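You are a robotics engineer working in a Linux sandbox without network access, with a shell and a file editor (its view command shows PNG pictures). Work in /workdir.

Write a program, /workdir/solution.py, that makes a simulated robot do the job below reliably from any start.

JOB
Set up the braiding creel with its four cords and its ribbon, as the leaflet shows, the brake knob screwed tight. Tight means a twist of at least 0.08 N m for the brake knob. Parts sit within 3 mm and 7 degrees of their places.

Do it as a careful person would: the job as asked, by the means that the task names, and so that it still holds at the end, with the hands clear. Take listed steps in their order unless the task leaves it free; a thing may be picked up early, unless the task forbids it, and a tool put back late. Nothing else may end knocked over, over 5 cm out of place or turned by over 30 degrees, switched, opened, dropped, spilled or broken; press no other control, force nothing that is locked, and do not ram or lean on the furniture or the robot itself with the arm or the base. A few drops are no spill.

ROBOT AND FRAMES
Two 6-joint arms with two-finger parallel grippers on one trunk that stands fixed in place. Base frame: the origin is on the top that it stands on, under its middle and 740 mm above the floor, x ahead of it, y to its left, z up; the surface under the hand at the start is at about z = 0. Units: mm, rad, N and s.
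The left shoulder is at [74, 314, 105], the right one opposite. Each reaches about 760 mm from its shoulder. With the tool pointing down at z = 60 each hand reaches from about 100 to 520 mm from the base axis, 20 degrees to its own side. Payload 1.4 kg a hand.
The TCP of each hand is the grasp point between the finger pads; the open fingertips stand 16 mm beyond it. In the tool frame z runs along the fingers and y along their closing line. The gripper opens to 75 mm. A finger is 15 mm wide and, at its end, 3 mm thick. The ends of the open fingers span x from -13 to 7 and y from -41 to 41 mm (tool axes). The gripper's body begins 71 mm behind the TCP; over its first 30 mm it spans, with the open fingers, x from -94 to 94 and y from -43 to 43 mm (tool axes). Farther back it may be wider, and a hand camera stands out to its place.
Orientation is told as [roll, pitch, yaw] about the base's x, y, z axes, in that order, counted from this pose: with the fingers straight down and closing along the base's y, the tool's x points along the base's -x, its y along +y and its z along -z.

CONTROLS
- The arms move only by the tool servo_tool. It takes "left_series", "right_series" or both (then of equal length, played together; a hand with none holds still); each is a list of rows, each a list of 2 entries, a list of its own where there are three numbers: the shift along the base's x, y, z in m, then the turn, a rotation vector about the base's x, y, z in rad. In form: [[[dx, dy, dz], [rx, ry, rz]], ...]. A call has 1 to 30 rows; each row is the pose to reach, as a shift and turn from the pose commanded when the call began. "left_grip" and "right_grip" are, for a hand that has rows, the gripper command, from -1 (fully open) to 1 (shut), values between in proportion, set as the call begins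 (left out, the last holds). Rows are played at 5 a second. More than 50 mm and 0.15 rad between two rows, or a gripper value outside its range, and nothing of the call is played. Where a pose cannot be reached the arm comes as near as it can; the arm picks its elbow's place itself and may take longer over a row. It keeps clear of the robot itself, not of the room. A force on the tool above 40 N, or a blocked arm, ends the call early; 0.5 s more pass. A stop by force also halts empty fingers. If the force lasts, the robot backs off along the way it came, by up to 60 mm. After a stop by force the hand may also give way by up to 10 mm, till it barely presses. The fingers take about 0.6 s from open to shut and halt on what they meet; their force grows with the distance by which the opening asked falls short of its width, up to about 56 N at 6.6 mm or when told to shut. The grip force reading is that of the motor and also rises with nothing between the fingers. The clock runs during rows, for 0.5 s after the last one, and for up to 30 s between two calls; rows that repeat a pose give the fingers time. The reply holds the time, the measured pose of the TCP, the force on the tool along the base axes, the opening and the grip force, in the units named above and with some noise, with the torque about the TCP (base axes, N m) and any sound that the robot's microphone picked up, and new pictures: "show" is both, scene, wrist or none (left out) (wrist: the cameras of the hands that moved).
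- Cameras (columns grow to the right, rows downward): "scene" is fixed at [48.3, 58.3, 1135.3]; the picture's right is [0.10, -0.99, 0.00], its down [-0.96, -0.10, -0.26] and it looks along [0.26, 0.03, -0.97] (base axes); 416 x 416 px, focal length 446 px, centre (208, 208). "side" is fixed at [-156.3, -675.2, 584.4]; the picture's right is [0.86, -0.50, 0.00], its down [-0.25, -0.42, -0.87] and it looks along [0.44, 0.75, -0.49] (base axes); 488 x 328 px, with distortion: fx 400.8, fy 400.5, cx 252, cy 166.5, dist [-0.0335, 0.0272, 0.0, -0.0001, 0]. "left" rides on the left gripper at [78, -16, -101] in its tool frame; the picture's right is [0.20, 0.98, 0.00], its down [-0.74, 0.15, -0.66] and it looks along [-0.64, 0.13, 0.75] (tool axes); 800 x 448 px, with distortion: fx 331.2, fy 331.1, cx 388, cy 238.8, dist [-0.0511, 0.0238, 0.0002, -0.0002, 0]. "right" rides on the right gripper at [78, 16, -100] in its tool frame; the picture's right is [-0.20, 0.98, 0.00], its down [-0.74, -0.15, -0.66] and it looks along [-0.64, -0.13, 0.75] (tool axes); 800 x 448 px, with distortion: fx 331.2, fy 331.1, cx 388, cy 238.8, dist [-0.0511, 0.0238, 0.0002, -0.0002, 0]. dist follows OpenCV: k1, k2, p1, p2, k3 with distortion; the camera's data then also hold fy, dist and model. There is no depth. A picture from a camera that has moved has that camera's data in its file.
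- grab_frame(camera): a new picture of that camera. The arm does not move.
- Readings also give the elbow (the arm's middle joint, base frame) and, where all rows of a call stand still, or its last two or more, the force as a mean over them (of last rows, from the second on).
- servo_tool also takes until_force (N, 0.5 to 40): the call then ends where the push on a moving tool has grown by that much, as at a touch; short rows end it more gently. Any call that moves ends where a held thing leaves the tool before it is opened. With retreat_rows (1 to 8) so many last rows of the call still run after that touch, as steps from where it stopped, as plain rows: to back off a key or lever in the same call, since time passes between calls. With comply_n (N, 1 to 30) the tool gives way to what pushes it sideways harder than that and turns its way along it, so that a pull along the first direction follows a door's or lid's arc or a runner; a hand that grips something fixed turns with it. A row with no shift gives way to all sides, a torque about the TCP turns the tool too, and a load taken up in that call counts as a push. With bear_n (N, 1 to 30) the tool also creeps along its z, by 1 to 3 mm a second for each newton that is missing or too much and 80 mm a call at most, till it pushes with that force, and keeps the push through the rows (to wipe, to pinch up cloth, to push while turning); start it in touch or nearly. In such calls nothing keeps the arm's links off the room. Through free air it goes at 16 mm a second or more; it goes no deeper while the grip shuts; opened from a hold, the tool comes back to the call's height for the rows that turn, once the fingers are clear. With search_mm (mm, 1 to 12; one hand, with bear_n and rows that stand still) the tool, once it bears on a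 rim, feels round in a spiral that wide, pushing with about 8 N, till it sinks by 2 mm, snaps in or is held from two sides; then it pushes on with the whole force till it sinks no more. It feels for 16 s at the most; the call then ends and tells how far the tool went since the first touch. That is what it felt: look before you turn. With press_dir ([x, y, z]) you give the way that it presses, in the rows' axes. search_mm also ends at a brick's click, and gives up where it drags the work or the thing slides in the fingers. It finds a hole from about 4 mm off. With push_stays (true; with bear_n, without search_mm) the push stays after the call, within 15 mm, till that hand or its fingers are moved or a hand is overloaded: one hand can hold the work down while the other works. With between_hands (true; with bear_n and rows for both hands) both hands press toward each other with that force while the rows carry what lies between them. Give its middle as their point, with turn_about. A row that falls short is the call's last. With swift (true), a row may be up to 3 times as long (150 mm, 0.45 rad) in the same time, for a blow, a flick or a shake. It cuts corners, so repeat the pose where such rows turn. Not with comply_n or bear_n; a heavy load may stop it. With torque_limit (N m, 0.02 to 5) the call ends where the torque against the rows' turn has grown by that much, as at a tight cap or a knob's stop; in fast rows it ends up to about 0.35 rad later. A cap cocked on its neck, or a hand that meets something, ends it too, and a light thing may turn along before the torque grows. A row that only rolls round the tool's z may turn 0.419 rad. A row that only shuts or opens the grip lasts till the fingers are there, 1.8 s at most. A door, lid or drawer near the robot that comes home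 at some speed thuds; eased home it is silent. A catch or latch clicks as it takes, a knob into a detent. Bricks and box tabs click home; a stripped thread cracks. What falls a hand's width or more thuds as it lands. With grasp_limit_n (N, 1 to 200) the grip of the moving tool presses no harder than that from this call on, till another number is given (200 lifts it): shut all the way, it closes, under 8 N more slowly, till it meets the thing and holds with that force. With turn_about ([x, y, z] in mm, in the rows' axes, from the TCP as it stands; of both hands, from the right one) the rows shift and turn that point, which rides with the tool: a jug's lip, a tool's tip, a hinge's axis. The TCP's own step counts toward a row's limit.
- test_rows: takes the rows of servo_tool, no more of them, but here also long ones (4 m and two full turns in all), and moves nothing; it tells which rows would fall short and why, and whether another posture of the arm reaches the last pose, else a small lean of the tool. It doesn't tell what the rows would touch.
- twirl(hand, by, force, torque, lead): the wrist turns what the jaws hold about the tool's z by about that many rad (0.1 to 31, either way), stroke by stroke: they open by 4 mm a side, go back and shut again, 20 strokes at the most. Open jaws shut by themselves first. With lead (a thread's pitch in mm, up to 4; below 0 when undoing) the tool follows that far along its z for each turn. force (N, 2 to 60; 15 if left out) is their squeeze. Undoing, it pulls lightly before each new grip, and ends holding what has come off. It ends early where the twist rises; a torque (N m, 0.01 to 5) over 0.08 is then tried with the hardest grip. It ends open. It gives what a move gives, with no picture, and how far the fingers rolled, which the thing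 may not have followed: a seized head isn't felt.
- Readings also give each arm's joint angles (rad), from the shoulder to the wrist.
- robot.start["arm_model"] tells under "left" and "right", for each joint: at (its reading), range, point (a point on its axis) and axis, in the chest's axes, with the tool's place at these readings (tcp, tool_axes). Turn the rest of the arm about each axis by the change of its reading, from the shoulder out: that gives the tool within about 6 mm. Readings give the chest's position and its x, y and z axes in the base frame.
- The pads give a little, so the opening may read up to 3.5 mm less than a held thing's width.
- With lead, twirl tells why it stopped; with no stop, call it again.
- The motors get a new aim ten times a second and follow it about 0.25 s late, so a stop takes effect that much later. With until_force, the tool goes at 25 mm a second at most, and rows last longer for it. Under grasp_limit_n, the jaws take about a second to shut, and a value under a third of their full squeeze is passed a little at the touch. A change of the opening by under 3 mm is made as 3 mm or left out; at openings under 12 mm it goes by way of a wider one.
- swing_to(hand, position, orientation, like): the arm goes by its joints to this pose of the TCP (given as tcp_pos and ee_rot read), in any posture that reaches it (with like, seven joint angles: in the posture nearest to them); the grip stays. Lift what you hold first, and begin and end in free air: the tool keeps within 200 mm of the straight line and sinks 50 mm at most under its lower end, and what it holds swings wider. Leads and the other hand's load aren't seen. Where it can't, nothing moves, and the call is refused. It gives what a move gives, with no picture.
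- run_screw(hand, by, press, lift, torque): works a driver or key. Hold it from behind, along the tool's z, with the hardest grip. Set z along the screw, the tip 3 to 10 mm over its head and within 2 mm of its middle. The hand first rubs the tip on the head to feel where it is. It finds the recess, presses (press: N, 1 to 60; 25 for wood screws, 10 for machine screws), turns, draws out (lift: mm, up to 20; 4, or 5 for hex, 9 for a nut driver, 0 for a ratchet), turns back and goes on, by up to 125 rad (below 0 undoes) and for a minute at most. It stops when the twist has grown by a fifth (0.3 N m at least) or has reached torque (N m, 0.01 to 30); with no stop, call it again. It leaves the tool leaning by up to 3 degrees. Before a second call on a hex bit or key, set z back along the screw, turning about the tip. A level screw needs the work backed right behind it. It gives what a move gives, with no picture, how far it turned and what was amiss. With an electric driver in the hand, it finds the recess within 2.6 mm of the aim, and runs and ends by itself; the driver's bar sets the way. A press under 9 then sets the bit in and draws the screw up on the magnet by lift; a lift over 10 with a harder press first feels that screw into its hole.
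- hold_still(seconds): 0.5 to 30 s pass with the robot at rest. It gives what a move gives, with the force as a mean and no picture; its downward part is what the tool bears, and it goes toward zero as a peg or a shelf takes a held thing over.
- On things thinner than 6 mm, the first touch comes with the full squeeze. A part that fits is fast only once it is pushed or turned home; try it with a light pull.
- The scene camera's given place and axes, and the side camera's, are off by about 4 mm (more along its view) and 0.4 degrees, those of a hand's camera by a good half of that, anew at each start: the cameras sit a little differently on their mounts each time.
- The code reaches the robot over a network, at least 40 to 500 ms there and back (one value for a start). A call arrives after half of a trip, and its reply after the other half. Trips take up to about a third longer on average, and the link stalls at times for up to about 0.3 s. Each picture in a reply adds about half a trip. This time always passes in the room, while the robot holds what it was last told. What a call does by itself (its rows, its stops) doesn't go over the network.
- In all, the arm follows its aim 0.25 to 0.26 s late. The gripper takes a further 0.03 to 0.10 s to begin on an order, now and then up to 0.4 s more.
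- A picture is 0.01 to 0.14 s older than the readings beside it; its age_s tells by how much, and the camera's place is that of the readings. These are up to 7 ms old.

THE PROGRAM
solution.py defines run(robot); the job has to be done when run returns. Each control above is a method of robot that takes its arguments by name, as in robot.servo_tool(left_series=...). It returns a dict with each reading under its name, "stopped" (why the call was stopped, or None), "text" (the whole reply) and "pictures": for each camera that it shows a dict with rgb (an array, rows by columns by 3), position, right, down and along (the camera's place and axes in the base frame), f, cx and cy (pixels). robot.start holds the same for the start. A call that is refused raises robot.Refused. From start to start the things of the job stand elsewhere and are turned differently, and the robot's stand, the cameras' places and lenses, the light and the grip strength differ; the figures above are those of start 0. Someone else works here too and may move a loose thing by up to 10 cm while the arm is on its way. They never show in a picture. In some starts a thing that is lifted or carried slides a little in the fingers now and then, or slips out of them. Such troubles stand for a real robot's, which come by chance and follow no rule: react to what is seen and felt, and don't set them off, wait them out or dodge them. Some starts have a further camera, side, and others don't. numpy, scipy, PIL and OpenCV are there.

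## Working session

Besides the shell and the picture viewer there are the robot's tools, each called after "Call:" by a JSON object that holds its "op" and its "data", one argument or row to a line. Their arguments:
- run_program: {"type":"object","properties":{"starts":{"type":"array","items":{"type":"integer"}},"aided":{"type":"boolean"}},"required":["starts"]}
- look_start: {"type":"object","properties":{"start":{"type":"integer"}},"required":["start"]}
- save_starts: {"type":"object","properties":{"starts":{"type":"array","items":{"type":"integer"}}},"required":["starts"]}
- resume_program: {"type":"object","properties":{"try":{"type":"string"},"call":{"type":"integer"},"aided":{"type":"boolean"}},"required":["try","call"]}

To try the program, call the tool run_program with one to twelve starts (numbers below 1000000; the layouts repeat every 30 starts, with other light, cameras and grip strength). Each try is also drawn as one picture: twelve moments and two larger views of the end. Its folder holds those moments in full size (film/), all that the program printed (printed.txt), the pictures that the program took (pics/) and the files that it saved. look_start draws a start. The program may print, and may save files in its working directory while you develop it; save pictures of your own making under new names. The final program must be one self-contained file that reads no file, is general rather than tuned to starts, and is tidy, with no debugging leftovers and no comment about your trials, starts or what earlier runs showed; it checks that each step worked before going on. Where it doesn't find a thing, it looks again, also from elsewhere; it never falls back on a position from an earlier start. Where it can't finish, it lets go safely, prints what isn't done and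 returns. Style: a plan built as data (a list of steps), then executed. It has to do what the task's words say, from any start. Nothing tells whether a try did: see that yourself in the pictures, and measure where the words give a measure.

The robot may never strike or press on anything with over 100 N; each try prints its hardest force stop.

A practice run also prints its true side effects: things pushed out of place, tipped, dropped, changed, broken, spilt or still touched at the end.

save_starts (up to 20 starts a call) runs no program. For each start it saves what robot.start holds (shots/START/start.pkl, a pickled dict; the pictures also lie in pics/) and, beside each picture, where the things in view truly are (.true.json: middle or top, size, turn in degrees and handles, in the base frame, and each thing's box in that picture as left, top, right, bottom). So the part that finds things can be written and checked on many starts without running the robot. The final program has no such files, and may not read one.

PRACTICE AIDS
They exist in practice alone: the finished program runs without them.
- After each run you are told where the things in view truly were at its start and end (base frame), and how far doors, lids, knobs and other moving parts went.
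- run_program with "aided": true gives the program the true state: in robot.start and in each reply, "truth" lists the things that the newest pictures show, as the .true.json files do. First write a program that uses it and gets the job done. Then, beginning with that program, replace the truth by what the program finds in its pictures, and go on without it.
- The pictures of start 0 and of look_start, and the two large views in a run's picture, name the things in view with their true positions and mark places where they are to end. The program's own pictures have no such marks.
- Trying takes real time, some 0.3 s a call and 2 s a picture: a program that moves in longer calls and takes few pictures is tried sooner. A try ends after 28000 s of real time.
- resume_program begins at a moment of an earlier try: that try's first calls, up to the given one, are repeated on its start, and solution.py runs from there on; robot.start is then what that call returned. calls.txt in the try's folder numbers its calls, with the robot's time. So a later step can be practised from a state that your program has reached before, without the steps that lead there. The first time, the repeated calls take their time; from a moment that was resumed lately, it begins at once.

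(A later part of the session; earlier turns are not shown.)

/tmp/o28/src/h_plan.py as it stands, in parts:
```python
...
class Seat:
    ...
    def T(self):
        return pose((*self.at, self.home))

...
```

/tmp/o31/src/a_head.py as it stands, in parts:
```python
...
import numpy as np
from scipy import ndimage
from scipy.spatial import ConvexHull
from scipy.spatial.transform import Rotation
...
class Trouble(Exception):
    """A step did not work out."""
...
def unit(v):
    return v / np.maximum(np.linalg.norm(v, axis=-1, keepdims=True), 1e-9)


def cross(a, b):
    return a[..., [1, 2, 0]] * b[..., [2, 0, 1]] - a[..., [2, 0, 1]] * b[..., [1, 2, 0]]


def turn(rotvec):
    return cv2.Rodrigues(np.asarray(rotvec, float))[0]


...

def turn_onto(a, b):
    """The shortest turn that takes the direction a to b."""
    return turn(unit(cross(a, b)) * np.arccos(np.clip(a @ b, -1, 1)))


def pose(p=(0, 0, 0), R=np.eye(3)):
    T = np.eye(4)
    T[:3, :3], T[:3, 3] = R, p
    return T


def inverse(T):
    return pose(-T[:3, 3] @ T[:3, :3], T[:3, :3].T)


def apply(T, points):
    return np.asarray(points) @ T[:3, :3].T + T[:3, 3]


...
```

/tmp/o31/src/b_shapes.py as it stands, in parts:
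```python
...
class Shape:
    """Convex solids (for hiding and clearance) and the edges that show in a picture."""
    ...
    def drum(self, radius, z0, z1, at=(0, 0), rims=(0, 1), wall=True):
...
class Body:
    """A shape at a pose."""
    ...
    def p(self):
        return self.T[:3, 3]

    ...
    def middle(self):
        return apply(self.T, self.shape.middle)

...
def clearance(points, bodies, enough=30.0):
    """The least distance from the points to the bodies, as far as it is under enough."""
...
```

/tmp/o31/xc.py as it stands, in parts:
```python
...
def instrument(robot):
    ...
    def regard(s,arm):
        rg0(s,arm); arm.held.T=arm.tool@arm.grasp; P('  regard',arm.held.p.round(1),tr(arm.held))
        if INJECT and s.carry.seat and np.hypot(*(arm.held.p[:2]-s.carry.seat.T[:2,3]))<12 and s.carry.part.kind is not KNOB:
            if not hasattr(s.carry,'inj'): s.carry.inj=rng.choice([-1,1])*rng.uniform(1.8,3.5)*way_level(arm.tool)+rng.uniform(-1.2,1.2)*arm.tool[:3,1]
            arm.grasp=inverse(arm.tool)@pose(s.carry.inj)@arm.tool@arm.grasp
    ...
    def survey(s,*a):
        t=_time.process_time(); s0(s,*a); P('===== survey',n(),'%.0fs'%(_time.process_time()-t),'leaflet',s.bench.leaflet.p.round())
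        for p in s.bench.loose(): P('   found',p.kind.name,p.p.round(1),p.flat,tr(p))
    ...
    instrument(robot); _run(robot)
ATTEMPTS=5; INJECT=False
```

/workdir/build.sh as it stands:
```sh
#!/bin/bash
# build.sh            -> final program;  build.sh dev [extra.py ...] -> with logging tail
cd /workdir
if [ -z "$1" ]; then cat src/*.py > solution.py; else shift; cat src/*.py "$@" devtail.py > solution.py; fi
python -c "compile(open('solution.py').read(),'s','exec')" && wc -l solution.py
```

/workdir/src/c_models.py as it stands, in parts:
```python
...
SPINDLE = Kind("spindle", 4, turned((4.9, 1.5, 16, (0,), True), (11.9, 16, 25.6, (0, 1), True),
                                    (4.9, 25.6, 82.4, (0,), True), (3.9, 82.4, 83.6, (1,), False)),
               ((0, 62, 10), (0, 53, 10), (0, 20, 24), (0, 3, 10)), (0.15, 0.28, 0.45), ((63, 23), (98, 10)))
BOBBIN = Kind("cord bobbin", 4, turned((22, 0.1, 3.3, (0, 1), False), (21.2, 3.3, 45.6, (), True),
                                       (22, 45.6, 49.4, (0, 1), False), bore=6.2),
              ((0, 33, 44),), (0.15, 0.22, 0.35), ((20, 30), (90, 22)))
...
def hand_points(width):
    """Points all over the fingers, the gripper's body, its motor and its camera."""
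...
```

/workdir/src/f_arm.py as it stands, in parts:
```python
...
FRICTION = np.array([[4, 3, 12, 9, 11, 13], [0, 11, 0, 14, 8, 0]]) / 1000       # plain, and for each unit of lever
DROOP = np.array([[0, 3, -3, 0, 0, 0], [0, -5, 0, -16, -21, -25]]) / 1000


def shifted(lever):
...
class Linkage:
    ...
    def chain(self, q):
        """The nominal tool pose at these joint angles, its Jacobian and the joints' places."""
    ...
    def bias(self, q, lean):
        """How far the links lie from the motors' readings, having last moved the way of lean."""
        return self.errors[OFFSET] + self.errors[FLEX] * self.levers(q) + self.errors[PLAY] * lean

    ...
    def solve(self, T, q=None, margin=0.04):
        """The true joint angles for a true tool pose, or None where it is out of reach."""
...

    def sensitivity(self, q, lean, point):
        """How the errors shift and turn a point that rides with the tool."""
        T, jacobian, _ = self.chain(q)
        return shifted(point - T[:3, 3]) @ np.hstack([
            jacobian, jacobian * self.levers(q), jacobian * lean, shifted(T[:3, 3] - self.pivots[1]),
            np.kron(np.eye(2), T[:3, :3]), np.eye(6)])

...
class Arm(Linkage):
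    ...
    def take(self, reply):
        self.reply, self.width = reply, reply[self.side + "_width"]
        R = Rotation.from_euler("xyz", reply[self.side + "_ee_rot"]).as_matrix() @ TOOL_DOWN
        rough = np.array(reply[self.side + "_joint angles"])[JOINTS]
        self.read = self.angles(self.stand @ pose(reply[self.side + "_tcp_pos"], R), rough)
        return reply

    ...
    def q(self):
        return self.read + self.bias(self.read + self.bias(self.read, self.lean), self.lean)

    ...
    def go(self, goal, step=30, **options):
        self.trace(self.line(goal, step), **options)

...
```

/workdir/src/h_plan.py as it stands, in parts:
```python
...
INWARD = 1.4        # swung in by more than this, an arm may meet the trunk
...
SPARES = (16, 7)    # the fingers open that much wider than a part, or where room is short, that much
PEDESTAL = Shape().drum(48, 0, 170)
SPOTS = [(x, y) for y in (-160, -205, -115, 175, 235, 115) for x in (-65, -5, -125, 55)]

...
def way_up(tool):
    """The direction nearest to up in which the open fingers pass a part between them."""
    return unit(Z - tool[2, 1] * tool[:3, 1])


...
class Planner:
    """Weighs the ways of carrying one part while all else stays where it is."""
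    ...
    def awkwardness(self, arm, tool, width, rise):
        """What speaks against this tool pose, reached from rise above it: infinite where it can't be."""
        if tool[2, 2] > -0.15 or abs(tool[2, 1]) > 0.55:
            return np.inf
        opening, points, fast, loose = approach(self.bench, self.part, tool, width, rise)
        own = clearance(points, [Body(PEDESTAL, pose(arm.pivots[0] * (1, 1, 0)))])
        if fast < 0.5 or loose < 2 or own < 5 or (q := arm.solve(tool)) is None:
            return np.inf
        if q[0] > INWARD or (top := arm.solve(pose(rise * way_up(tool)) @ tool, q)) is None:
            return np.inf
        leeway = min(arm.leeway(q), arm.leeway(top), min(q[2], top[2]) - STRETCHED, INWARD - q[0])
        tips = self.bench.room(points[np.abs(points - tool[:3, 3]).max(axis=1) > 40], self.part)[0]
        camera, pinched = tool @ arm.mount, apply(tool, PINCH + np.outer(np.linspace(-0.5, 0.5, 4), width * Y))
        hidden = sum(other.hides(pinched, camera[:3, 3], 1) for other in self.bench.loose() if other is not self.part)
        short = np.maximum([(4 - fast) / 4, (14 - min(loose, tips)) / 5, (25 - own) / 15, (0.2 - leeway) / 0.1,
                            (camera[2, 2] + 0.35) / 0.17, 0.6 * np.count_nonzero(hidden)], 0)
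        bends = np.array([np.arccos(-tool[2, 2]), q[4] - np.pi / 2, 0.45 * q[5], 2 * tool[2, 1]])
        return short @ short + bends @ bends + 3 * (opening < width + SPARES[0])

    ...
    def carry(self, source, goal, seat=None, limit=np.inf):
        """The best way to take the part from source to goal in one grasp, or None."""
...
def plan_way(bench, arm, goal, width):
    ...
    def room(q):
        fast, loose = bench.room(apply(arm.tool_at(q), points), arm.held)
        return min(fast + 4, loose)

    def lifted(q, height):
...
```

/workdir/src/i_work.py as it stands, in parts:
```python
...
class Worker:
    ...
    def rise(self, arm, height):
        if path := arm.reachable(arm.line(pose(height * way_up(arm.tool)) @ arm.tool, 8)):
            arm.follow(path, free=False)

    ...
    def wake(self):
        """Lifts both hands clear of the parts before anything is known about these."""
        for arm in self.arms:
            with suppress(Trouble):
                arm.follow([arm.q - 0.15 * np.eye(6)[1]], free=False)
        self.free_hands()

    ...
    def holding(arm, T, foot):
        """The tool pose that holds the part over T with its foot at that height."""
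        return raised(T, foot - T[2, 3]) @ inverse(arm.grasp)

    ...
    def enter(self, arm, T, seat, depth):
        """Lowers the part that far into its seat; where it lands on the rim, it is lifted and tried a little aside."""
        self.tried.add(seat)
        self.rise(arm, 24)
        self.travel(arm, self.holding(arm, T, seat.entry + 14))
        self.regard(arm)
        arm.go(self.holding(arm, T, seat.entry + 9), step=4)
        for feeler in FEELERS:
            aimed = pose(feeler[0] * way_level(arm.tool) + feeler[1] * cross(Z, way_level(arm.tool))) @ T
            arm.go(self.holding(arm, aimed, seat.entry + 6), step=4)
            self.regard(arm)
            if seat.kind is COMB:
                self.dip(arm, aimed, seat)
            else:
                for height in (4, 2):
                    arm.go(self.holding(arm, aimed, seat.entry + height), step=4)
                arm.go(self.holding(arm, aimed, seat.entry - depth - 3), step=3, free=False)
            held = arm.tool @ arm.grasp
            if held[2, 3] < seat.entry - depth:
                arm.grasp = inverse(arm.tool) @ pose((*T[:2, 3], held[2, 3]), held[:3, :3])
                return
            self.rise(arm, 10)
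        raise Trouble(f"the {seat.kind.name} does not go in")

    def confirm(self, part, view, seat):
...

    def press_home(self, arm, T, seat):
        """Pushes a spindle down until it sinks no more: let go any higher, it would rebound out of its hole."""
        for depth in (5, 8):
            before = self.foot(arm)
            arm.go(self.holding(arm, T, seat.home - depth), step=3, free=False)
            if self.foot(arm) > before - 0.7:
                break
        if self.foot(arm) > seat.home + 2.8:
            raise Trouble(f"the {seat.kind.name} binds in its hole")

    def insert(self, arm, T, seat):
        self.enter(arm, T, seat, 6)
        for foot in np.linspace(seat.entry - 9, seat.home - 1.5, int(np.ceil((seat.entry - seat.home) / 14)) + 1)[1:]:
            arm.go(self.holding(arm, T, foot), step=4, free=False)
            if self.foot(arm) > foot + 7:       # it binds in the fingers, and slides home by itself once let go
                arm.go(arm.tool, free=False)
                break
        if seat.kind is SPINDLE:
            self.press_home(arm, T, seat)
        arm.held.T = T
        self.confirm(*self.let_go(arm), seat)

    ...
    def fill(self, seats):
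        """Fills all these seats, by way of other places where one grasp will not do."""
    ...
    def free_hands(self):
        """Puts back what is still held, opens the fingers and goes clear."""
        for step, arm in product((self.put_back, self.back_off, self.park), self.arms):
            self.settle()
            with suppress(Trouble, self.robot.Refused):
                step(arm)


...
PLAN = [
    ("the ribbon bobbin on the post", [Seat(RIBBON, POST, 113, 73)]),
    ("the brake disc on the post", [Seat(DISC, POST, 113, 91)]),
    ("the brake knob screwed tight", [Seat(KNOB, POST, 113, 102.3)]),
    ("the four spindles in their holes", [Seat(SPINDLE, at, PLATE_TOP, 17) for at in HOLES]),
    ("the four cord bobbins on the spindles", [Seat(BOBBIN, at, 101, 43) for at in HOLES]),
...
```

```bash
cd /workdir && python - <<'EOF'
def sub(f,old,new):
    s=open(f).read(); assert s.count(old)==1,(f,old); open(f,'w').write(s.replace(old,new))
sub('src/f_arm.py','''    def sensitivity(self, q, lean, point):''','''    def own_room(self, q, width):
        """How far the hand is from the arm's own pedestal, going by the readings as the robot does."""
        points = apply(self.chain(q - self.bias(q, 0))[0], hand_points(width))
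        return clearance(points, [Body(PEDESTAL, pose(self.pivots[0] * (1, 1, 0)))])

    def sensitivity(self, q, lean, point):''')
sub('src/f_arm.py','''DROOP = np.array([[0, 3, -3, 0, 0, 0], [0, -5, 0, -16, -21, -25]]) / 1000
''','''DROOP = np.array([[0, 3, -3, 0, 0, 0], [0, -5, 0, -16, -21, -25]]) / 1000
PEDESTAL = Shape().drum(48, 0, 170)
''')
sub('src/h_plan.py','PEDESTAL = Shape().drum(48, 0, 170)\n','')
sub('src/h_plan.py','''        own = clearance(points, [Body(PEDESTAL, pose(arm.pivots[0] * (1, 1, 0)))])
        if fast < 0.5 or loose < 2 or own < 5 or (q := arm.solve(tool)) is None:
            return np.inf
        if q[0] > INWARD or (top := arm.solve(pose(rise * way_up(tool)) @ tool, q)) is None:
            return np.inf
''','''        if fast < 0.5 or loose < 2 or (q := arm.solve(tool)) is None or q[0] > INWARD:
            return np.inf
        if (own := arm.own_room(q, opening)) < 8 or (top := arm.solve(pose(rise * way_up(tool)) @ tool, q)) is None:
            return np.inf
''')
sub('src/h_plan.py','''        return min(fast + 4, loose)
''','''        return min(fast + 4, loose, arm.own_room(q, width) + 8)
''')
sub('src/i_work.py','''            held = arm.tool @ arm.grasp
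            if held[2, 3] < seat.entry - depth:
                arm.grasp = inverse(arm.tool) @ pose((*T[:2, 3], held[2, 3]), held[:3, :3])
                return
''','''            held = arm.tool @ arm.grasp
            if held[2, 3] < seat.entry - depth:
                # A seat draws the hand toward its middle, but a bobbin tips in the fingers and pushes it off.
                off = (held - aimed)[:2, 3] * (1.3 if seat.kind is BOBBIN else 0)
                arm.grasp = inverse(arm.tool) @ pose((*T[:2, 3] + off, held[2, 3]), held[:3, :3])
                return
''')
sub('src/i_work.py','''        self.enter(arm, T, seat, 6)
        for foot in np.linspace(seat.entry - 9, seat.home - 1.5, int(np.ceil((seat.entry - seat.home) / 14)) + 1)[1:]:
            arm.go(self.holding(arm, T, foot), step=4, free=False)
            if self.foot(arm) > foot + 7:       # it binds in the fingers, and slides home by itself once let go
                arm.go(arm.tool, free=False)
                break
        if seat.kind is SPINDLE:
''','''        self.enter(arm, T, seat, 6)
        self.lower(arm, T, seat)
        if seat.kind is SPINDLE:
''')
sub('src/i_work.py','''    def press_home(self, arm, T, seat):''','''    def lower(self, arm, T, seat):
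        """Lowers a part that has entered its seat; where it cocks, the hand first goes back over the middle."""
        for _ in range(8):
            before = self.foot(arm)
            if np.hypot(*(arm.tool @ arm.grasp - T)[:2, 3]) > 2:
                arm.go(self.holding(arm, T, before + 1), free=False)
            foot = max(before - 12, seat.home - 1.5)
            arm.go(self.holding(arm, T, foot), step=4, free=False)
            if self.foot(arm) > foot + 7 and self.foot(arm) < seat.entry - 22:
                return arm.go(arm.tool, free=False)     # it binds in the fingers, and slides home once let go
            if foot < seat.home:
                return
        raise Trouble(f"the {seat.kind.name} binds")

    def press_home(self, arm, T, seat):''')
EOF
cat xinj.py | head -30; cat xs1.py | head -40; cat src/e_search.py | sed -n 1,204p
```

```text
INJECT=True

def main(robot):
    instrument(robot)
    w=Worker(robot,[s for _,ss in PLAN for s in ss]); w.wake(); w.survey()
    seats=PLAN[3][1]; k0=int(robot.start['left_tcp_pos'][0]*10); rng=np.random.default_rng(k0)
    seat=seats[[3,0,3,1,3,2][k0%6]]
    w.fill([seat])
    part=[p for p in w.bench.parts if p.seat][0]; part.seat=None
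    c=Planner(w.bench,w.arms,part).carry(part.T,seat.T,seat); w.take(c); arm=c.arm; T0=arm.tool
    B0=[t for t in robot.start['truth'] if t['name']=='creel base'][0]['centre']
    def sp():
        b=[t for t in robot.truth if t['name']=='creel base'][0]
        t=min([t for t in robot.truth if t['name']=='creel spindle'],key=lambda t:np.hypot(t['centre'][0]-b['centre'][0]-seat.T[0,3],t['centre'][1]-b['centre'][1]-seat.T[1,3]))
        return np.r_[np.subtract(t['centre'],b['centre'])[:2]-seat.T[:2,3],t['centre'][2]-59,t['tilt'],t['yaw'],np.subtract(b['centre'],B0)[:2]].astype(int)
    for h,lat,N in ((-3,1.2,40),(9,1.0,40),(2.5,1.0,50),(-3,3.5,20),(3,3.5,20)):
        for k in range(N):
            a=rng.uniform(0,6.3); off=lat*np.array([np.cos(a),np.sin(a),0])*rng.uniform(.5,1)
            arm.go(pose(8*Z)@T0,step=4,free=False)
            arm.go(pose(off+h*Z)@T0,step=4,free=False); s0=sp(); F=arm.reply[arm.side+'_contact_force']
            arm.grip(26); s1=sp()
            P('CYC',h,lat,k,s0,F,'->',s1)
            if np.abs(s1[:2]).max()>2 or s1[2]>1 or s1[3]>3: P('EVENT',h,lat,k); print('event',h,lat,k,s0,s1); return
            arm.go(T0,free=False); w.close_in(arm,T0,1.5); arm.grip(0,grasp_limit_n=SQUEEZE); s2=sp()
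            if np.abs(s2[:2]).max()>3 or arm.width<7: P('EVENT at grip',h,lat,k,s2); print('event at grip',h,lat,k,s2); return
    print('no event')
# ---------------------------------------------------------------- searching pictures for parts

TABLE = ((-230, 240), (-570, 500))
RESTING = firmness((5, 5, 0.2), (0.002, 0.002, 0.05))


def ground(xy):
    """The height of what a loose part would rest on at these places."""
    height = np.zeros(len(xy))
    for sides, top in ((BOARD, BOARD_TOP), (RACK, RACK_TOP), (PLATE, PLATE_TOP)):
        low, high = np.transpose(sides)
        height[((xy > low) & (xy < high)).all(axis=1)] = top
    return height


def flipped(kind, T):
    """The pose with the part's ends exchanged."""
    return T @ pose(2 * kind.shape.middle, turn(np.pi * X))


def apart(kind, T, other):
    """How far apart the ends of a part are at two poses."""
    ends = kind.shape.middle + np.outer((-0.5, 0.5), (X if kind is COMB else Z) * (kind.shape.high - kind.shape.low))
    a, b = apply(T, ends), apply(other, ends)
    return min(np.abs(a - b).max(), np.abs(a - b[::-1]).max() if kind.reversible or kind is COMB else np.inf)


def lying(kind, xy, azimuth):
    """The pose of a round part on its side, its thickest place over xy."""
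    way, radius = np.array([np.cos(azimuth), np.sin(azimuth)]), kind.shape.high[0]
    under, under_tip = ground(np.array([xy, xy + 57 * way]))
    thickest, slope = (25, (under + radius - under_tip - 4.9) / 57.5) if kind is SPINDLE else (kind.shape.middle[2], 0)
    return pose((*xy, under + radius), turn(azimuth * Z) @ turn((np.pi / 2 + slope) * Y)) @ pose(-thickest * Z)


def resting_poses(part):
    """The poses near the part's own in which it stands or lies flat on something."""
    kind, xy = part.kind, part.middle[:2]
    if abs(part.axis[2]) < 0.6 and kind is not COMB:
        xy = apply(part.T, 25 * Z)[:2] if kind is SPINDLE else xy
        poses = [lying(kind, xy, np.arctan2(part.axis[1], part.axis[0]))]
        if kind is SPINDLE:
            return poses
    else:
        poses = []
    heights = {ground(xy[None])[0]} | {z for z in (0, BOARD_TOP) if abs(part.p[2] - z) < 4}
    poses += [pose((*xy, z), turn(np.arctan2(part.T[1, 0], part.T[0, 0]) * Z)) for z in heights]
    return poses + [flipped(KNOB, T) for T in poses if kind is KNOB]


@cache
def templates(kind):
    """For each 10 degrees from its axis, points and tangents of the edges that show of a part, about its middle."""
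    shape, found = kind.shape, []
    for angle in np.radians(np.arange(0, 181, 10)):
        eye = shape.middle + 350 * np.array([0.001, np.sin(angle), np.cos(angle)])
        points, tangents = shape.edges(eye, 0.002)
        length = np.linalg.norm(cross(tangents, unit(eye - points)), axis=1)
        length *= ~shape.hides(points, eye, -0.2) & ((kind is not COMB) | (points[:, 2] > 34))
        picks = np.searchsorted(np.cumsum(length), (np.arange(40) + 0.5) / 40 * length.sum())
        found.append(np.vstack([points[picks] - shape.middle, tangents[picks]]))
    return np.array(found, np.float32)


def core(kind):
    """Points well inside a part, about its middle."""
    if kind is SPINDLE:
        return np.outer((-25, -10, 10, 25), Z)
    if kind is COMB:
        return np.outer((-49, -14, 14, 49), X) + 10 * Z
    return 0.6 * kind.shape.high[0] * np.array([X, Y, -X, -Y])


class Search:
    """Rates many poses of a part at once by those edges and colours that nothing known explains."""

    def __init__(self, views, known):
        self.views, self.known, self.grain, self.open = views, [], {}, {}
        for view in views:
            gx, gy = view.slopes[..., :3], view.slopes[..., 3:]
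            grain = np.dstack([(gx * gx - gy * gy).sum(axis=2), 2 * (gx * gy).sum(axis=2)])
            self.grain[view] = grain / (blurred((view.slopes ** 2).sum(axis=2), 2.5)[..., None] + 0.015 ** 2)
            uv = np.mgrid[2:view.size[0]:4, 2:view.size[1]:4].T.astype(float)
            clear = view.sees(apply(view.T, 160 * view.rays(uv.reshape(-1, 2))), []).reshape(uv.shape[:2])
            self.open[view] = cv2.resize(clear.astype(np.float32), tuple(view.size))
        for body in known:
            self.explain(body)

    def explain(self, body):
        self.known.append(body)
        for view, mask in self.open.items():
            uv = view.outline(body, self.known, 1.5)[1].round().astype(np.int32)
            for spot in uv.tolist():
                cv2.circle(mask, spot, 2, 0, -1)
            if isinstance(body, Part) and len(uv) > 2:
                cv2.fillConvexPoly(mask, cv2.convexHull(uv), 0)

    def layers(self, kind, blur):
        """For each view an image of how well the colours suit the kind and one of the edges, each with its mask."""
        tint, layers = np.array(kind.tint, np.float32), []
        spread = np.r_[0.7, 0.09 + 0.15 * tint[1:]].astype(np.float32)
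        for view, mask in self.open.items():
            like = np.exp(-0.5 * (((view.tints - tint) / spread) ** 2).sum(axis=2))
            edges = blurred(self.grain[view] * mask[..., None], blur) * (0.3 + 0.3 * blur)
            layers.append((view, np.dstack([like * mask, mask]), np.dstack([edges, mask])))
        return layers

    @staticmethod
    def rate(kind, layers, middles, frames):
        """A mark from 0 to about 1 for each place of the part's middle; a frame's rows are the part's axes."""
        total, weight = np.zeros(len(middles)), np.full(len(middles), 0.5)
        for view, likeness, edges in layers:
            centre = view.project(middles)
            seen = np.flatnonzero(view.inside(centre))
            way, R = view.p - middles[seen], frames[seen]
            R[:, 0] = unit(R[:, 0] * (way * R[:, 1]).sum(axis=1)[:, None] if kind is COMB else cross(way, R[:, 2]))
            R[:, 1] = cross(R[:, 2], R[:, 0])
            angles = np.degrees(np.arccos(np.clip((unit(way) * R[:, 2]).sum(axis=1), -1, 1)))
            centre = centre[seen, None].astype(np.float32)
            to_pixels = (view.project(middles[seen, None] + R) - centre).astype(np.float32)
            colour = sample(likeness, centre + core(kind) @ to_pixels).sum(axis=1)
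            marks = templates(kind)[(angles / 10).round().astype(int)] @ to_pixels
            got, u, v = sample(edges, centre + marks[:, :40]), marks[:, 40:, 0], marks[:, 40:, 1]
            agreement = (got[..., 0] * (v * v - u * u) - got[..., 1] * 2 * u * v) / (u * u + v * v + 1e-6)
            worth = np.minimum(view.focal[0] / np.linalg.norm(way, axis=1), 1) ** 2
            total[seen] += worth * agreement.mean(axis=1) * (colour[:, 0] + 0.05) / (colour[:, 1] + 0.15)
            weight[seen] += worth * got[..., 2].mean(axis=1)
        return total / weight

    def scan(self, kind, area):
        """The best few of a grid of resting poses, as middles and frames."""
        xy = np.mgrid[slice(*area[0], 5.0), slice(*area[1], 5.0)].reshape(2, -1).T
        layers, found, kept = self.layers(kind, 2.5), [], []
        for tilt, height in ((0, kind.shape.middle[2]), *kind.rests):
            places = np.c_[xy, ground(xy) + height]
            if kind is SPINDLE and tilt == 0:
                places = np.vstack([places, np.c_[RACK_HOLES + HOLES, [52] * 4 + [59] * 4]])
            sums = sum(sample(blurred(likeness, 1.5), view.project(places)) for view, likeness, _ in layers)
            places = places[sums[:, 0] > 0.3 * sums[:, 1] + 0.1]
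            step = 15 if kind is COMB else 360 if tilt % 180 == 0 else 15 if kind is SPINDLE else 45
            for azimuth in np.radians(np.arange(0, 180 if kind is COMB else 360, step)):
                R = (turn(azimuth * Z) @ turn(np.radians(tilt) * X)).T
                marks = self.rate(kind, layers, places, np.tile(R, (len(places), 1, 1)))
                found += [(marks[i], places[i], R) for i in np.argsort(-marks)[:200]]
        for _, place, R in sorted(found, key=lambda f: -f[0]):
            if len(kept) < 60 and all(np.linalg.norm(place - p) + 15 * np.linalg.norm(R - Q) > 14 for p, Q in kept):
                kept.append((place, R))
        return kept

    def candidates(self, kind, area):
        """The likeliest poses of such a part within the area, the best first."""
        kept, rng = self.scan(kind, area), np.random.default_rng(0)
        if not kept:
            return []
        middles, frames = map(np.array, zip(*kept))
        for blur in (2.5, 1.2):
            layers = self.layers(kind, blur)
            for size in blur * np.geomspace(1.2, 0.4, 5):
                steps = np.vstack([np.zeros(6), size * rng.normal(size=(29, 6))])
                places = middles + steps[:, None, :3]
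                turns = frames @ Rotation.from_rotvec(steps[:, 3:] / kind.shape.reach).as_matrix()[:, None]
                marks = self.rate(kind, layers, places.reshape(-1, 3), turns.reshape(-1, 3, 3)).reshape(30, -1)
                marks -= places[..., 2] < np.abs(turns[..., 2, 2]) * kind.shape.middle[2]
                best = marks.argmax(axis=0), np.arange(len(middles))
                middles, frames, marks = places[best], turns[best], marks[best]
        return [pose(middles[i], frames[i].T) @ pose(-kind.shape.middle) for i in np.argsort(-marks) if marks[i] > 0.06]

    def credit(self, part):
        """The share of the part's edges that the views bear out; none where it would be inside something."""
        borne, count = sum(view.support([part], self.known) for view in self.views)
        return borne / (count + 20) * (clearance(apply(part.T, core(part.kind) + part.shape.middle), self.known) > 1)

    def fitted(self, kind, T, firm):
        part = Part(kind, T)
        fit([(view, part) for view in self.views], {part: firm}, self.known, (3, 2, 1.2, 0.8))
        return part

    def sunk(self, part):
        """How far the part would reach into the table or into something known."""
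        points = apply(part.T, part.shape.creases[::3, :3])
        return -min(clearance(points, self.known, 0), points[:, 2].min())

    def settled(self, kind, T):
        """The part near T: resting flat, unless another pose fits clearly better."""
        free = self.fitted(kind, T, firmness(4, 0.15))
        options = [free] + [self.fitted(kind, T, RESTING) for T in resting_poses(free)]
        doubts = [0.08 + 0.15 * (free.axis[2] > 0.975) + 0.03 * max(self.sunk(free) - 3, 0)] + [0] * len(options)
        part = options[np.argmax([self.credit(p) - d - 0.05 * (p.axis[2] < 0.9) for p, d in zip(options, doubts)])]
        part.flat = part is not free
        if part.axis[2] < -0.1 and kind.reversible:
            part.T = flipped(kind, part.T)
        return part

    def leads(self, kind, count, area=TABLE, likely=()):
        """That many finds that may be such a part, and those at the likely poses, the best first."""
        leads = [self.fitted(kind, T, firmness((1, 1, 3), 0.01)) for T in likely]
        tried = [lead.T for lead in leads if self.credit(lead) > 0.55]
        for T in self.candidates(kind, area):
            if len(tried) < count and all(apart(kind, T, other) > 15 for other in tried):
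                tried.append(T)
                leads.append(self.settled(kind, T))
        return sorted(leads, key=self.credit, reverse=True)
```

```bash
cd /workdir && sed -i 's/rng.uniform(1.8,3.5)\*way_level/rng.uniform(*INJ)*way_level/; s/^ATTEMPTS=5; INJECT=False/ATTEMPTS=7; INJECT=False; INJ=(1.8,3.5)/' xc.py && cat > xs4.py <<'EOF'

def main(robot):
    global INJECT,INJ
    instrument(robot)
    w=Worker(robot,[s for _,ss in PLAN for s in ss]); B=w.bench; k0=int(robot.start['left_tcp_pos'][0]*10); i=[3,3,2,0][k0%4]
    w.wake(); seat=PLAN[4][1][i]
    for _ in range(4):
        try: w.survey(); w.fill([PLAN[3][1][i]]); w.fill([seat]); break
        except Trouble: w.free_hands()
    part=[p for p in B.parts if p.seat is seat][0]; INJECT=True; INJ=(0.8,2.4); good=0
    part.seat=None; c0=Planner(B,w.arms,part).carry(part.T,seat.T,seat)
    for k in range(26):
        part.seat=None; c=replace(c0); arm=c.arm
        try:
            w.take(c); w.rise(arm,72); w.insert(arm,c.goal,seat); good+=1
        except Trouble as e: print('cycle',k,e); break
    print('seat',i,'good',good)
EOF
./build.sh dev xc.py xs4.py
```

```text
1952 solution.py
```

Call:
{"op": "run_program", "data": {
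  "starts": [173,170,168,179],
  "aided": true
}}

```text
start 173: the program ran to its end; ended at 1510 s after 1082 calls; force stops 0; side effects: none; picture: runs/045_start173/film.png
truly, at the start (base frame, mm): creel base middle [390.0, 160.0, 61.0], turned 0.0 degrees; creel spindle middle [539.0, 392.0, 51.0], turned -106.0 degrees; cord bobbin middle [508.0, 499.0, 34.0], turned 51.0 degrees; creel spindle middle [542.0, 57.0, 51.0], turned -88.0 degrees; cord bobbin middle [281.0, 366.0, 34.0], turned -153.0 degrees; creel spindle middle [462.0, 425.0, 51.0], turned 160.0 degrees; cord bobbin middle [368.0, 431.0, 34.0], turned -127.0 degrees; creel spindle middle [477.0, 45.0, 51.0], turned -127.0 degrees; cord bobbin middle [372.0, 299.0, 34.0], turned -158.0 degrees; ribbon bobbin middle [323.0, -283.0, 18.0], turned 77.0 degrees; brake disc middle [504.0, -297.0, 15.0], turned 35.0 degrees; guide comb middle [460.0, -175.0, 36.0], turned -90.0 degrees; brake knob middle [501.0, -235.0, 20.0], turned -121.0 degrees; napkin middle [325.0, 663.0, 19.0], its own corners [[330.0, 776.0, 1.0], [367.0, 684.0, 1.0], [285.0, 569.0, 1.0], [240.0, 722.0, 1.0]], 33% lying open; blue work board middle [390.0, 100.0, 13.0], turned -90.0 degrees
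truly, at the end (base frame, mm): creel base middle [390.0, 160.0, 61.0], turned 0.0 degrees; creel spindle middle [539.0, 392.0, 51.0], turned -106.0 degrees; cord bobbin middle [508.0, 499.0, 34.0], turned 51.0 degrees; creel spindle middle [542.0, 57.0, 51.0], turned -88.0 degrees; cord bobbin middle [324.0, 200.0, 68.0], turned 178.0 degrees; creel spindle middle [324.0, 200.0, 59.0], turned 143.0 degrees; cord bobbin middle [368.0, 431.0, 34.0], turned -127.0 degrees; creel spindle middle [477.0, 45.0, 51.0], turned -127.0 degrees; cord bobbin middle [372.0, 299.0, 34.0], turned -158.0 degrees; ribbon bobbin middle [323.0, -283.0, 18.0], turned 77.0 degrees; brake disc middle [504.0, -297.0, 15.0], turned 34.0 degrees; guide comb middle [460.0, -175.0, 36.0], turned -90.0 degrees; brake knob middle [501.0, -235.0, 20.0], turned -121.0 degrees; blue work board middle [390.0, 100.0, 13.0], turned -90.0 degrees; leaflet middle [665.0, 100.0, 133.0], turned -90.0 degrees
seat 2 good 26

start 170: the program ran to its end; ended at 1502 s after 968 calls; force stops 0; side effects: none; picture: runs/045_start170/film.png
truly, at the start (base frame, mm): creel base middle [340.0, 110.0, 61.0], turned 0.0 degrees; creel spindle middle [437.0, 381.0, 51.0], turned -12.0 degrees; cord bobbin middle [427.0, 436.0, 34.0], turned 167.0 degrees; creel spindle middle [355.0, 11.0, 51.0], turned 138.0 degrees; cord bobbin middle [220.0, 302.0, 34.0], turned 144.0 degrees; creel spindle middle [495.0, 367.0, 51.0], turned 134.0 degrees; cord bobbin middle [211.0, 219.0, 34.0], turned -79.0 degrees; creel spindle middle [530.0, 270.0, 10.0], turned 95.0 degrees; cord bobbin middle [295.0, 250.0, 34.0], turned -90.0 degrees; ribbon bobbin middle [355.0, -341.0, 18.0], turned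 12.0 degrees; brake disc middle [294.0, -204.0, 15.0], turned -137.0 degrees; guide comb middle [410.0, -225.0, 36.0], turned -90.0 degrees; brake knob middle [429.0, -363.0, 20.0], turned 177.0 degrees; blue work board middle [340.0, 50.0, 13.0], turned -90.0 degrees; leaflet middle [615.0, 50.0, 133.0], turned -90.0 degrees; napkin middle [275.0, 613.0, 19.0], its own corners [[280.0, 726.0, 1.0], [317.0, 634.0, 1.0], [235.0, 519.0, 1.0], [190.0, 672.0, 1.0]], 33% lying open
truly, at the end (base frame, mm): creel base middle [340.0, 110.0, 61.0], turned 0.0 degrees; creel spindle middle [437.0, 381.0, 51.0], turned -12.0 degrees; cord bobbin middle [427.0, 436.0, 34.0], turned 167.0 degrees; creel spindle middle [228.0, 97.0, 59.0], turned 109.0 degrees; cord bobbin middle [220.0, 302.0, 34.0], turned 144.0 degrees; creel spindle middle [495.0, 367.0, 51.0], turned 134.0 degrees; cord bobbin middle [211.0, 219.0, 34.0], turned -79.0 degrees; creel spindle middle [532.0, 270.0, 10.0], turned 95.0 degrees; cord bobbin middle [229.0, 96.0, 68.0], turned 146.0 degrees; ribbon bobbin middle [355.0, -341.0, 18.0], turned 12.0 degrees; brake disc middle [294.0, -204.0, 15.0], turned -137.0 degrees; guide comb middle [410.0, -225.0, 36.0], turned -90.0 degrees; brake knob middle [429.0, -363.0, 20.0], turned 177.0 degrees; blue work board middle [340.0, 50.0, 13.0], turned -90.0 degrees; leaflet middle [615.0, 50.0, 133.0], turned -90.0 degrees
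seat 3 good 26

start 168: the program ran to its end; ended at 1348 s after 942 calls; force stops 0; side effects: none; picture: runs/045_start168/film.png
truly, at the start (base frame, mm): creel base middle [340.0, 160.0, 61.0], turned 0.0 degrees; creel spindle middle [382.0, 536.0, 51.0], turned 63.0 degrees; cord bobbin middle [495.0, 445.0, 34.0], turned -45.0 degrees; creel spindle middle [354.0, 16.0, 51.0], turned -59.0 degrees; cord bobbin middle [320.0, 482.0, 34.0], turned 55.0 degrees; creel spindle middle [442.0, 516.0, 51.0], turned 63.0 degrees; cord bobbin middle [197.0, 373.0, 34.0], turned 119.0 degrees; creel spindle middle [450.0, 300.0, 52.0], turned -90.0 degrees; cord bobbin middle [295.0, 300.0, 34.0], turned -90.0 degrees; ribbon bobbin middle [290.0, -302.0, 18.0], turned -155.0 degrees; brake disc middle [478.0, -238.0, 15.0], turned 128.0 degrees; guide comb middle [410.0, -175.0, 36.0], turned -90.0 degrees; brake knob middle [286.0, -230.0, 20.0], turned 103.0 degrees; napkin middle [275.0, 663.0, 19.0], its own corners [[280.0, 776.0, 1.0], [317.0, 684.0, 1.0], [235.0, 569.0, 1.0], [190.0, 722.0, 1.0]], 33% lying open; blue work board middle [340.0, 100.0, 13.0], turned -90.0 degrees; leaflet middle [615.0, 100.0, 133.0], turned -90.0 degrees
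truly, at the end (base frame, mm): creel base middle [340.0, 160.0, 61.0], turned 0.0 degrees; creel spindle middle [382.0, 536.0, 51.0], turned 63.0 degrees; cord bobbin middle [495.0, 445.0, 34.0], turned -45.0 degrees; creel spindle middle [354.0, 16.0, 51.0], turned -59.0 degrees; cord bobbin middle [320.0, 482.0, 34.0], turned 55.0 degrees; creel spindle middle [442.0, 516.0, 51.0], turned 63.0 degrees; cord bobbin middle [197.0, 373.0, 34.0], turned 119.0 degrees; creel spindle middle [274.0, 200.0, 59.0], turned 169.0 degrees; cord bobbin middle [275.0, 200.0, 68.0], turned -108.0 degrees; ribbon bobbin middle [290.0, -302.0, 18.0], turned -155.0 degrees; brake disc middle [478.0, -238.0, 15.0], turned 128.0 degrees; guide comb middle [410.0, -175.0, 36.0], turned -90.0 degrees; brake knob middle [286.0, -230.0, 20.0], turned 103.0 degrees; blue work board middle [340.0, 100.0, 13.0], turned -90.0 degrees; leaflet middle [615.0, 100.0, 133.0], turned -90.0 degrees; purple work board middle [500.0, 165.0, -182.0], turned -90.0 degrees
seat 2 good 26

start 179: the program ran to its end; ended at 1448 s after 1042 calls; force stops 0; side effects: none; picture: runs/045_start179/film.png
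truly, at the start (base frame, mm): creel base middle [389.0, 107.0, 61.0], turned 0.0 degrees; creel spindle middle [504.0, 395.0, 51.0], turned -153.0 degrees; cord bobbin middle [448.0, 480.0, 34.0], turned -58.0 degrees; creel spindle middle [421.0, -16.0, 51.0], turned 114.0 degrees; cord bobbin middle [311.0, 433.0, 34.0], turned 40.0 degrees; creel spindle middle [459.0, 363.0, 51.0], turned -27.0 degrees; cord bobbin middle [371.0, 355.0, 34.0], turned 51.0 degrees; creel spindle middle [500.0, 247.0, 52.0], turned -90.0 degrees; cord bobbin middle [343.0, 261.0, 34.0], turned 108.0 degrees; ribbon bobbin middle [318.0, -188.0, 18.0], turned 107.0 degrees; brake disc middle [410.0, -309.0, 15.0], turned 131.0 degrees; guide comb middle [457.0, -228.0, 36.0], turned -90.0 degrees; brake knob middle [375.0, -384.0, 20.0], turned 170.0 degrees; napkin middle [325.0, 613.0, 19.0], its own corners [[330.0, 726.0, 1.0], [367.0, 634.0, 1.0], [284.0, 519.0, 1.0], [240.0, 672.0, 1.0]], 33% lying open; blue work board middle [389.0, 47.0, 13.0], turned -90.0 degrees
truly, at the end (base frame, mm): creel base middle [389.0, 107.0, 61.0], turned 0.0 degrees; creel spindle middle [501.0, 94.0, 59.0], turned -136.0 degrees; cord bobbin middle [448.0, 480.0, 34.0], turned -58.0 degrees; creel spindle middle [421.0, -16.0, 51.0], turned 114.0 degrees; cord bobbin middle [312.0, 433.0, 34.0], turned 40.0 degrees; creel spindle middle [459.0, 363.0, 51.0], turned -27.0 degrees; cord bobbin middle [371.0, 355.0, 34.0], turned 51.0 degrees; creel spindle middle [500.0, 247.0, 52.0], turned -90.0 degrees; cord bobbin middle [501.0, 93.0, 68.0], turned 119.0 degrees; ribbon bobbin middle [318.0, -188.0, 18.0], turned 107.0 degrees; brake disc middle [410.0, -309.0, 15.0], turned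 131.0 degrees; guide comb middle [457.0, -228.0, 36.0], turned -90.0 degrees; brake knob middle [375.0, -384.0, 20.0], turned 170.0 degrees; blue work board middle [389.0, 47.0, 13.0], turned -90.0 degrees; leaflet middle [676.0, 106.0, 133.0], turned -90.0 degrees; purple work board middle [550.0, 115.0, -182.0], turned -90.0 degrees
seat 0 good 26
```

```bash
cd /workdir && cat > t59.py <<'EOF'
import re,glob,numpy as np,sys
num=lambda s:np.array([float(x) for x in re.findall(r'-?\d+\.?\d*(?:e-?\d+)?',s)])
n=0
for d in sorted(glob.glob('runs/%s_*'%sys.argv[1])):
    lines=open(d+'/dev.txt').read().split('\n'); calls=[]
    for i,l in enumerate(lines):
        if l.startswith('=== entered') and 'cord' in l:
            ms=lambda k:num(re.search(r'miss \[(.*?)\]',lines[k]).group(1))[:3]
            after=[ms(i-1)]; F=[]
            for k in range(i+1,i+14):
                if 'miss' not in lines[k]: break
                after.append(ms(k)); F.append(num(re.search(r'F \[(.*?)\]',lines[k]).group(1))[2])
            calls.append(int(re.search(r'calls (\d+)',l).group(1))); A=np.array(after)
            if np.hypot(*A[:,:2].T).max()>2.8 or A[:,2].max()>6: print(d[5:],l[12:],'|',' '.join('%.0f,%.0f,%.0f'%tuple(a) for a in A),'Fmax',max(F))
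    print(d,calls)
EOF
python t59.py 045
```

```text
045_start168 #431 cord bobbin calls 27 inject [ 1.5 -1.4 -0. ] | 1,-0,1 2,-1,2 2,-1,1 2,-1,0 3,-1,1 2,-1,3 3,-1,1 2,-2,0 2,-2,3 Fmax 4.5
runs/045_start168 [9, 27, 9, 9, 15, 9, 15, 27, 9, 27, 9, 27, 9, 27, 27, 27, 9, 9, 9, 9, 27, 27, 21, 21, 9, 9, 21]
runs/045_start170 [9, 9, 9, 9, 9, 9, 9, 15, 27, 9, 9, 21, 9, 9, 9, 81, 9, 21, 21, 9, 9, 9, 9, 27, 27, 57, 9]
045_start173 #273 cord bobbin calls 39 inject [ 2.3 -0.6 -0. ] | -2,1,2 1,1,-0 1,-0,12 2,0,12 0,1,-1 3,-3,12 1,0,-0 -1,-0,-2 -1,0,-2 -0,-0,0 0,0,-0 Fmax 12.8
045_start173 #543 cord bobbin calls 33 inject [ 0.9 -1.4 -0. ] | 2,-0,2 -0,1,1 0,0,-0 1,1,1 2,-1,1 2,-1,-1 3,-1,2 2,-0,1 3,-1,0 Fmax 2.3
045_start173 #789 cord bobbin calls 9 inject [-2.   0.5 -0. ] | -2,0,2 -2,0,-1 -2,-0,1 -1,0,-1 3,-1,1 -0,0,-1 2,-1,-0 0,-0,-1 -0,-0,11 0,0,1 Fmax 13.6
runs/045_start173 [9, 27, 15, 9, 27, 39, 27, 27, 15, 9, 9, 27, 33, 69, 9, 9, 15, 27, 9, 57, 15, 9, 9, 9, 9, 15, 27]
045_start179 #133 cord bobbin calls 9 inject [ 0.5 -0.9 -0. ] | 2,-0,1 -3,1,-0 0,-0,0 0,-0,1 0,-1,0 2,1,3 2,-1,5 Fmax 1.5
runs/045_start179 [9, 9, 9, 27, 9, 27, 9, 9, 9, 57, 9, 15, 27, 9, 21, 69, 21, 9, 9, 9, 21, 9, 15, 9, 9, 9, 51]
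```

```bash
cd /workdir && python - <<'EOF'
import glob,re
F=sorted(glob.glob('src/*.py'))
for i,f in enumerate(F):
    s=open(f).read().strip('\n'); s=re.sub(r'\n{4,}','\n\n\n',s)
    open(f,'w').write(s+('\n' if i==len(F)-1 else '\n\n\n'))
EOF
./build.sh; awk 'length>120{print FILENAME": "FNR": "length}' solution.py; python -m pyflakes solution.py 2>&1 | head; python -m pycodestyle --max-line-length=120 solution.py 2>&1 | head -20; python - <<'EOF'
import ast,re,collections
s=open('/workdir/solution.py').read(); t=ast.parse(s)
names=set()
for n in ast.walk(t):
    if isinstance(n,(ast.FunctionDef,ast.ClassDef)): names.add(n.name)
    if isinstance(n,ast.Name) and isinstance(n.ctx,ast.Store): names.add(n.id)
    if isinstance(n,ast.Attribute) and isinstance(n.ctx,ast.Store): names.add(n.attr)
    if isinstance(n,ast.alias): names.add(n.asname or n.name)
    if isinstance(n,ast.arg): names.add(n.arg)
print([n for n in names if len(re.findall(r'\b'+n+r'\b',s))<2])
# unused arguments / locals
for f in ast.walk(t):
    if isinstance(f,ast.FunctionDef):
        loads={n.id for n in ast.walk(f) if isinstance(n,ast.Name) and isinstance(n.ctx,ast.Load)}
        st={n.id for n in ast.walk(f) if isinstance(n,ast.Name) and isinstance(n.ctx,ast.Store)}|{a.arg for a in f.args.args}
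        if st-loads-{'_','self'}: print(f.name,st-loads-{'_','self'})
EOF
```

```text
1821 solution.py
python3.13: No module named pyflakes
python3.13: No module named pycodestyle
['ndimage', 'turn_onto']
```

```bash
cd /workdir && python - <<'EOF'
def sub(f,old,new):
    s=open(f).read(); assert s.count(old)==1,(f,old); open(f,'w').write(s.replace(old,new))
sub('src/a_head.py','from scipy import ndimage\n','')
sub('src/a_head.py','''def turn_onto(a, b):
    """The shortest turn that takes the direction a to b."""
    return turn(unit(cross(a, b)) * np.arccos(np.clip(a @ b, -1, 1)))


''','')
EOF
grep -ln "turn_onto\|ndimage" xc.py devtail.py; tar czf bak/src_046.tgz src; ./build.sh dev xc.py
```

```text
1931 solution.py
```

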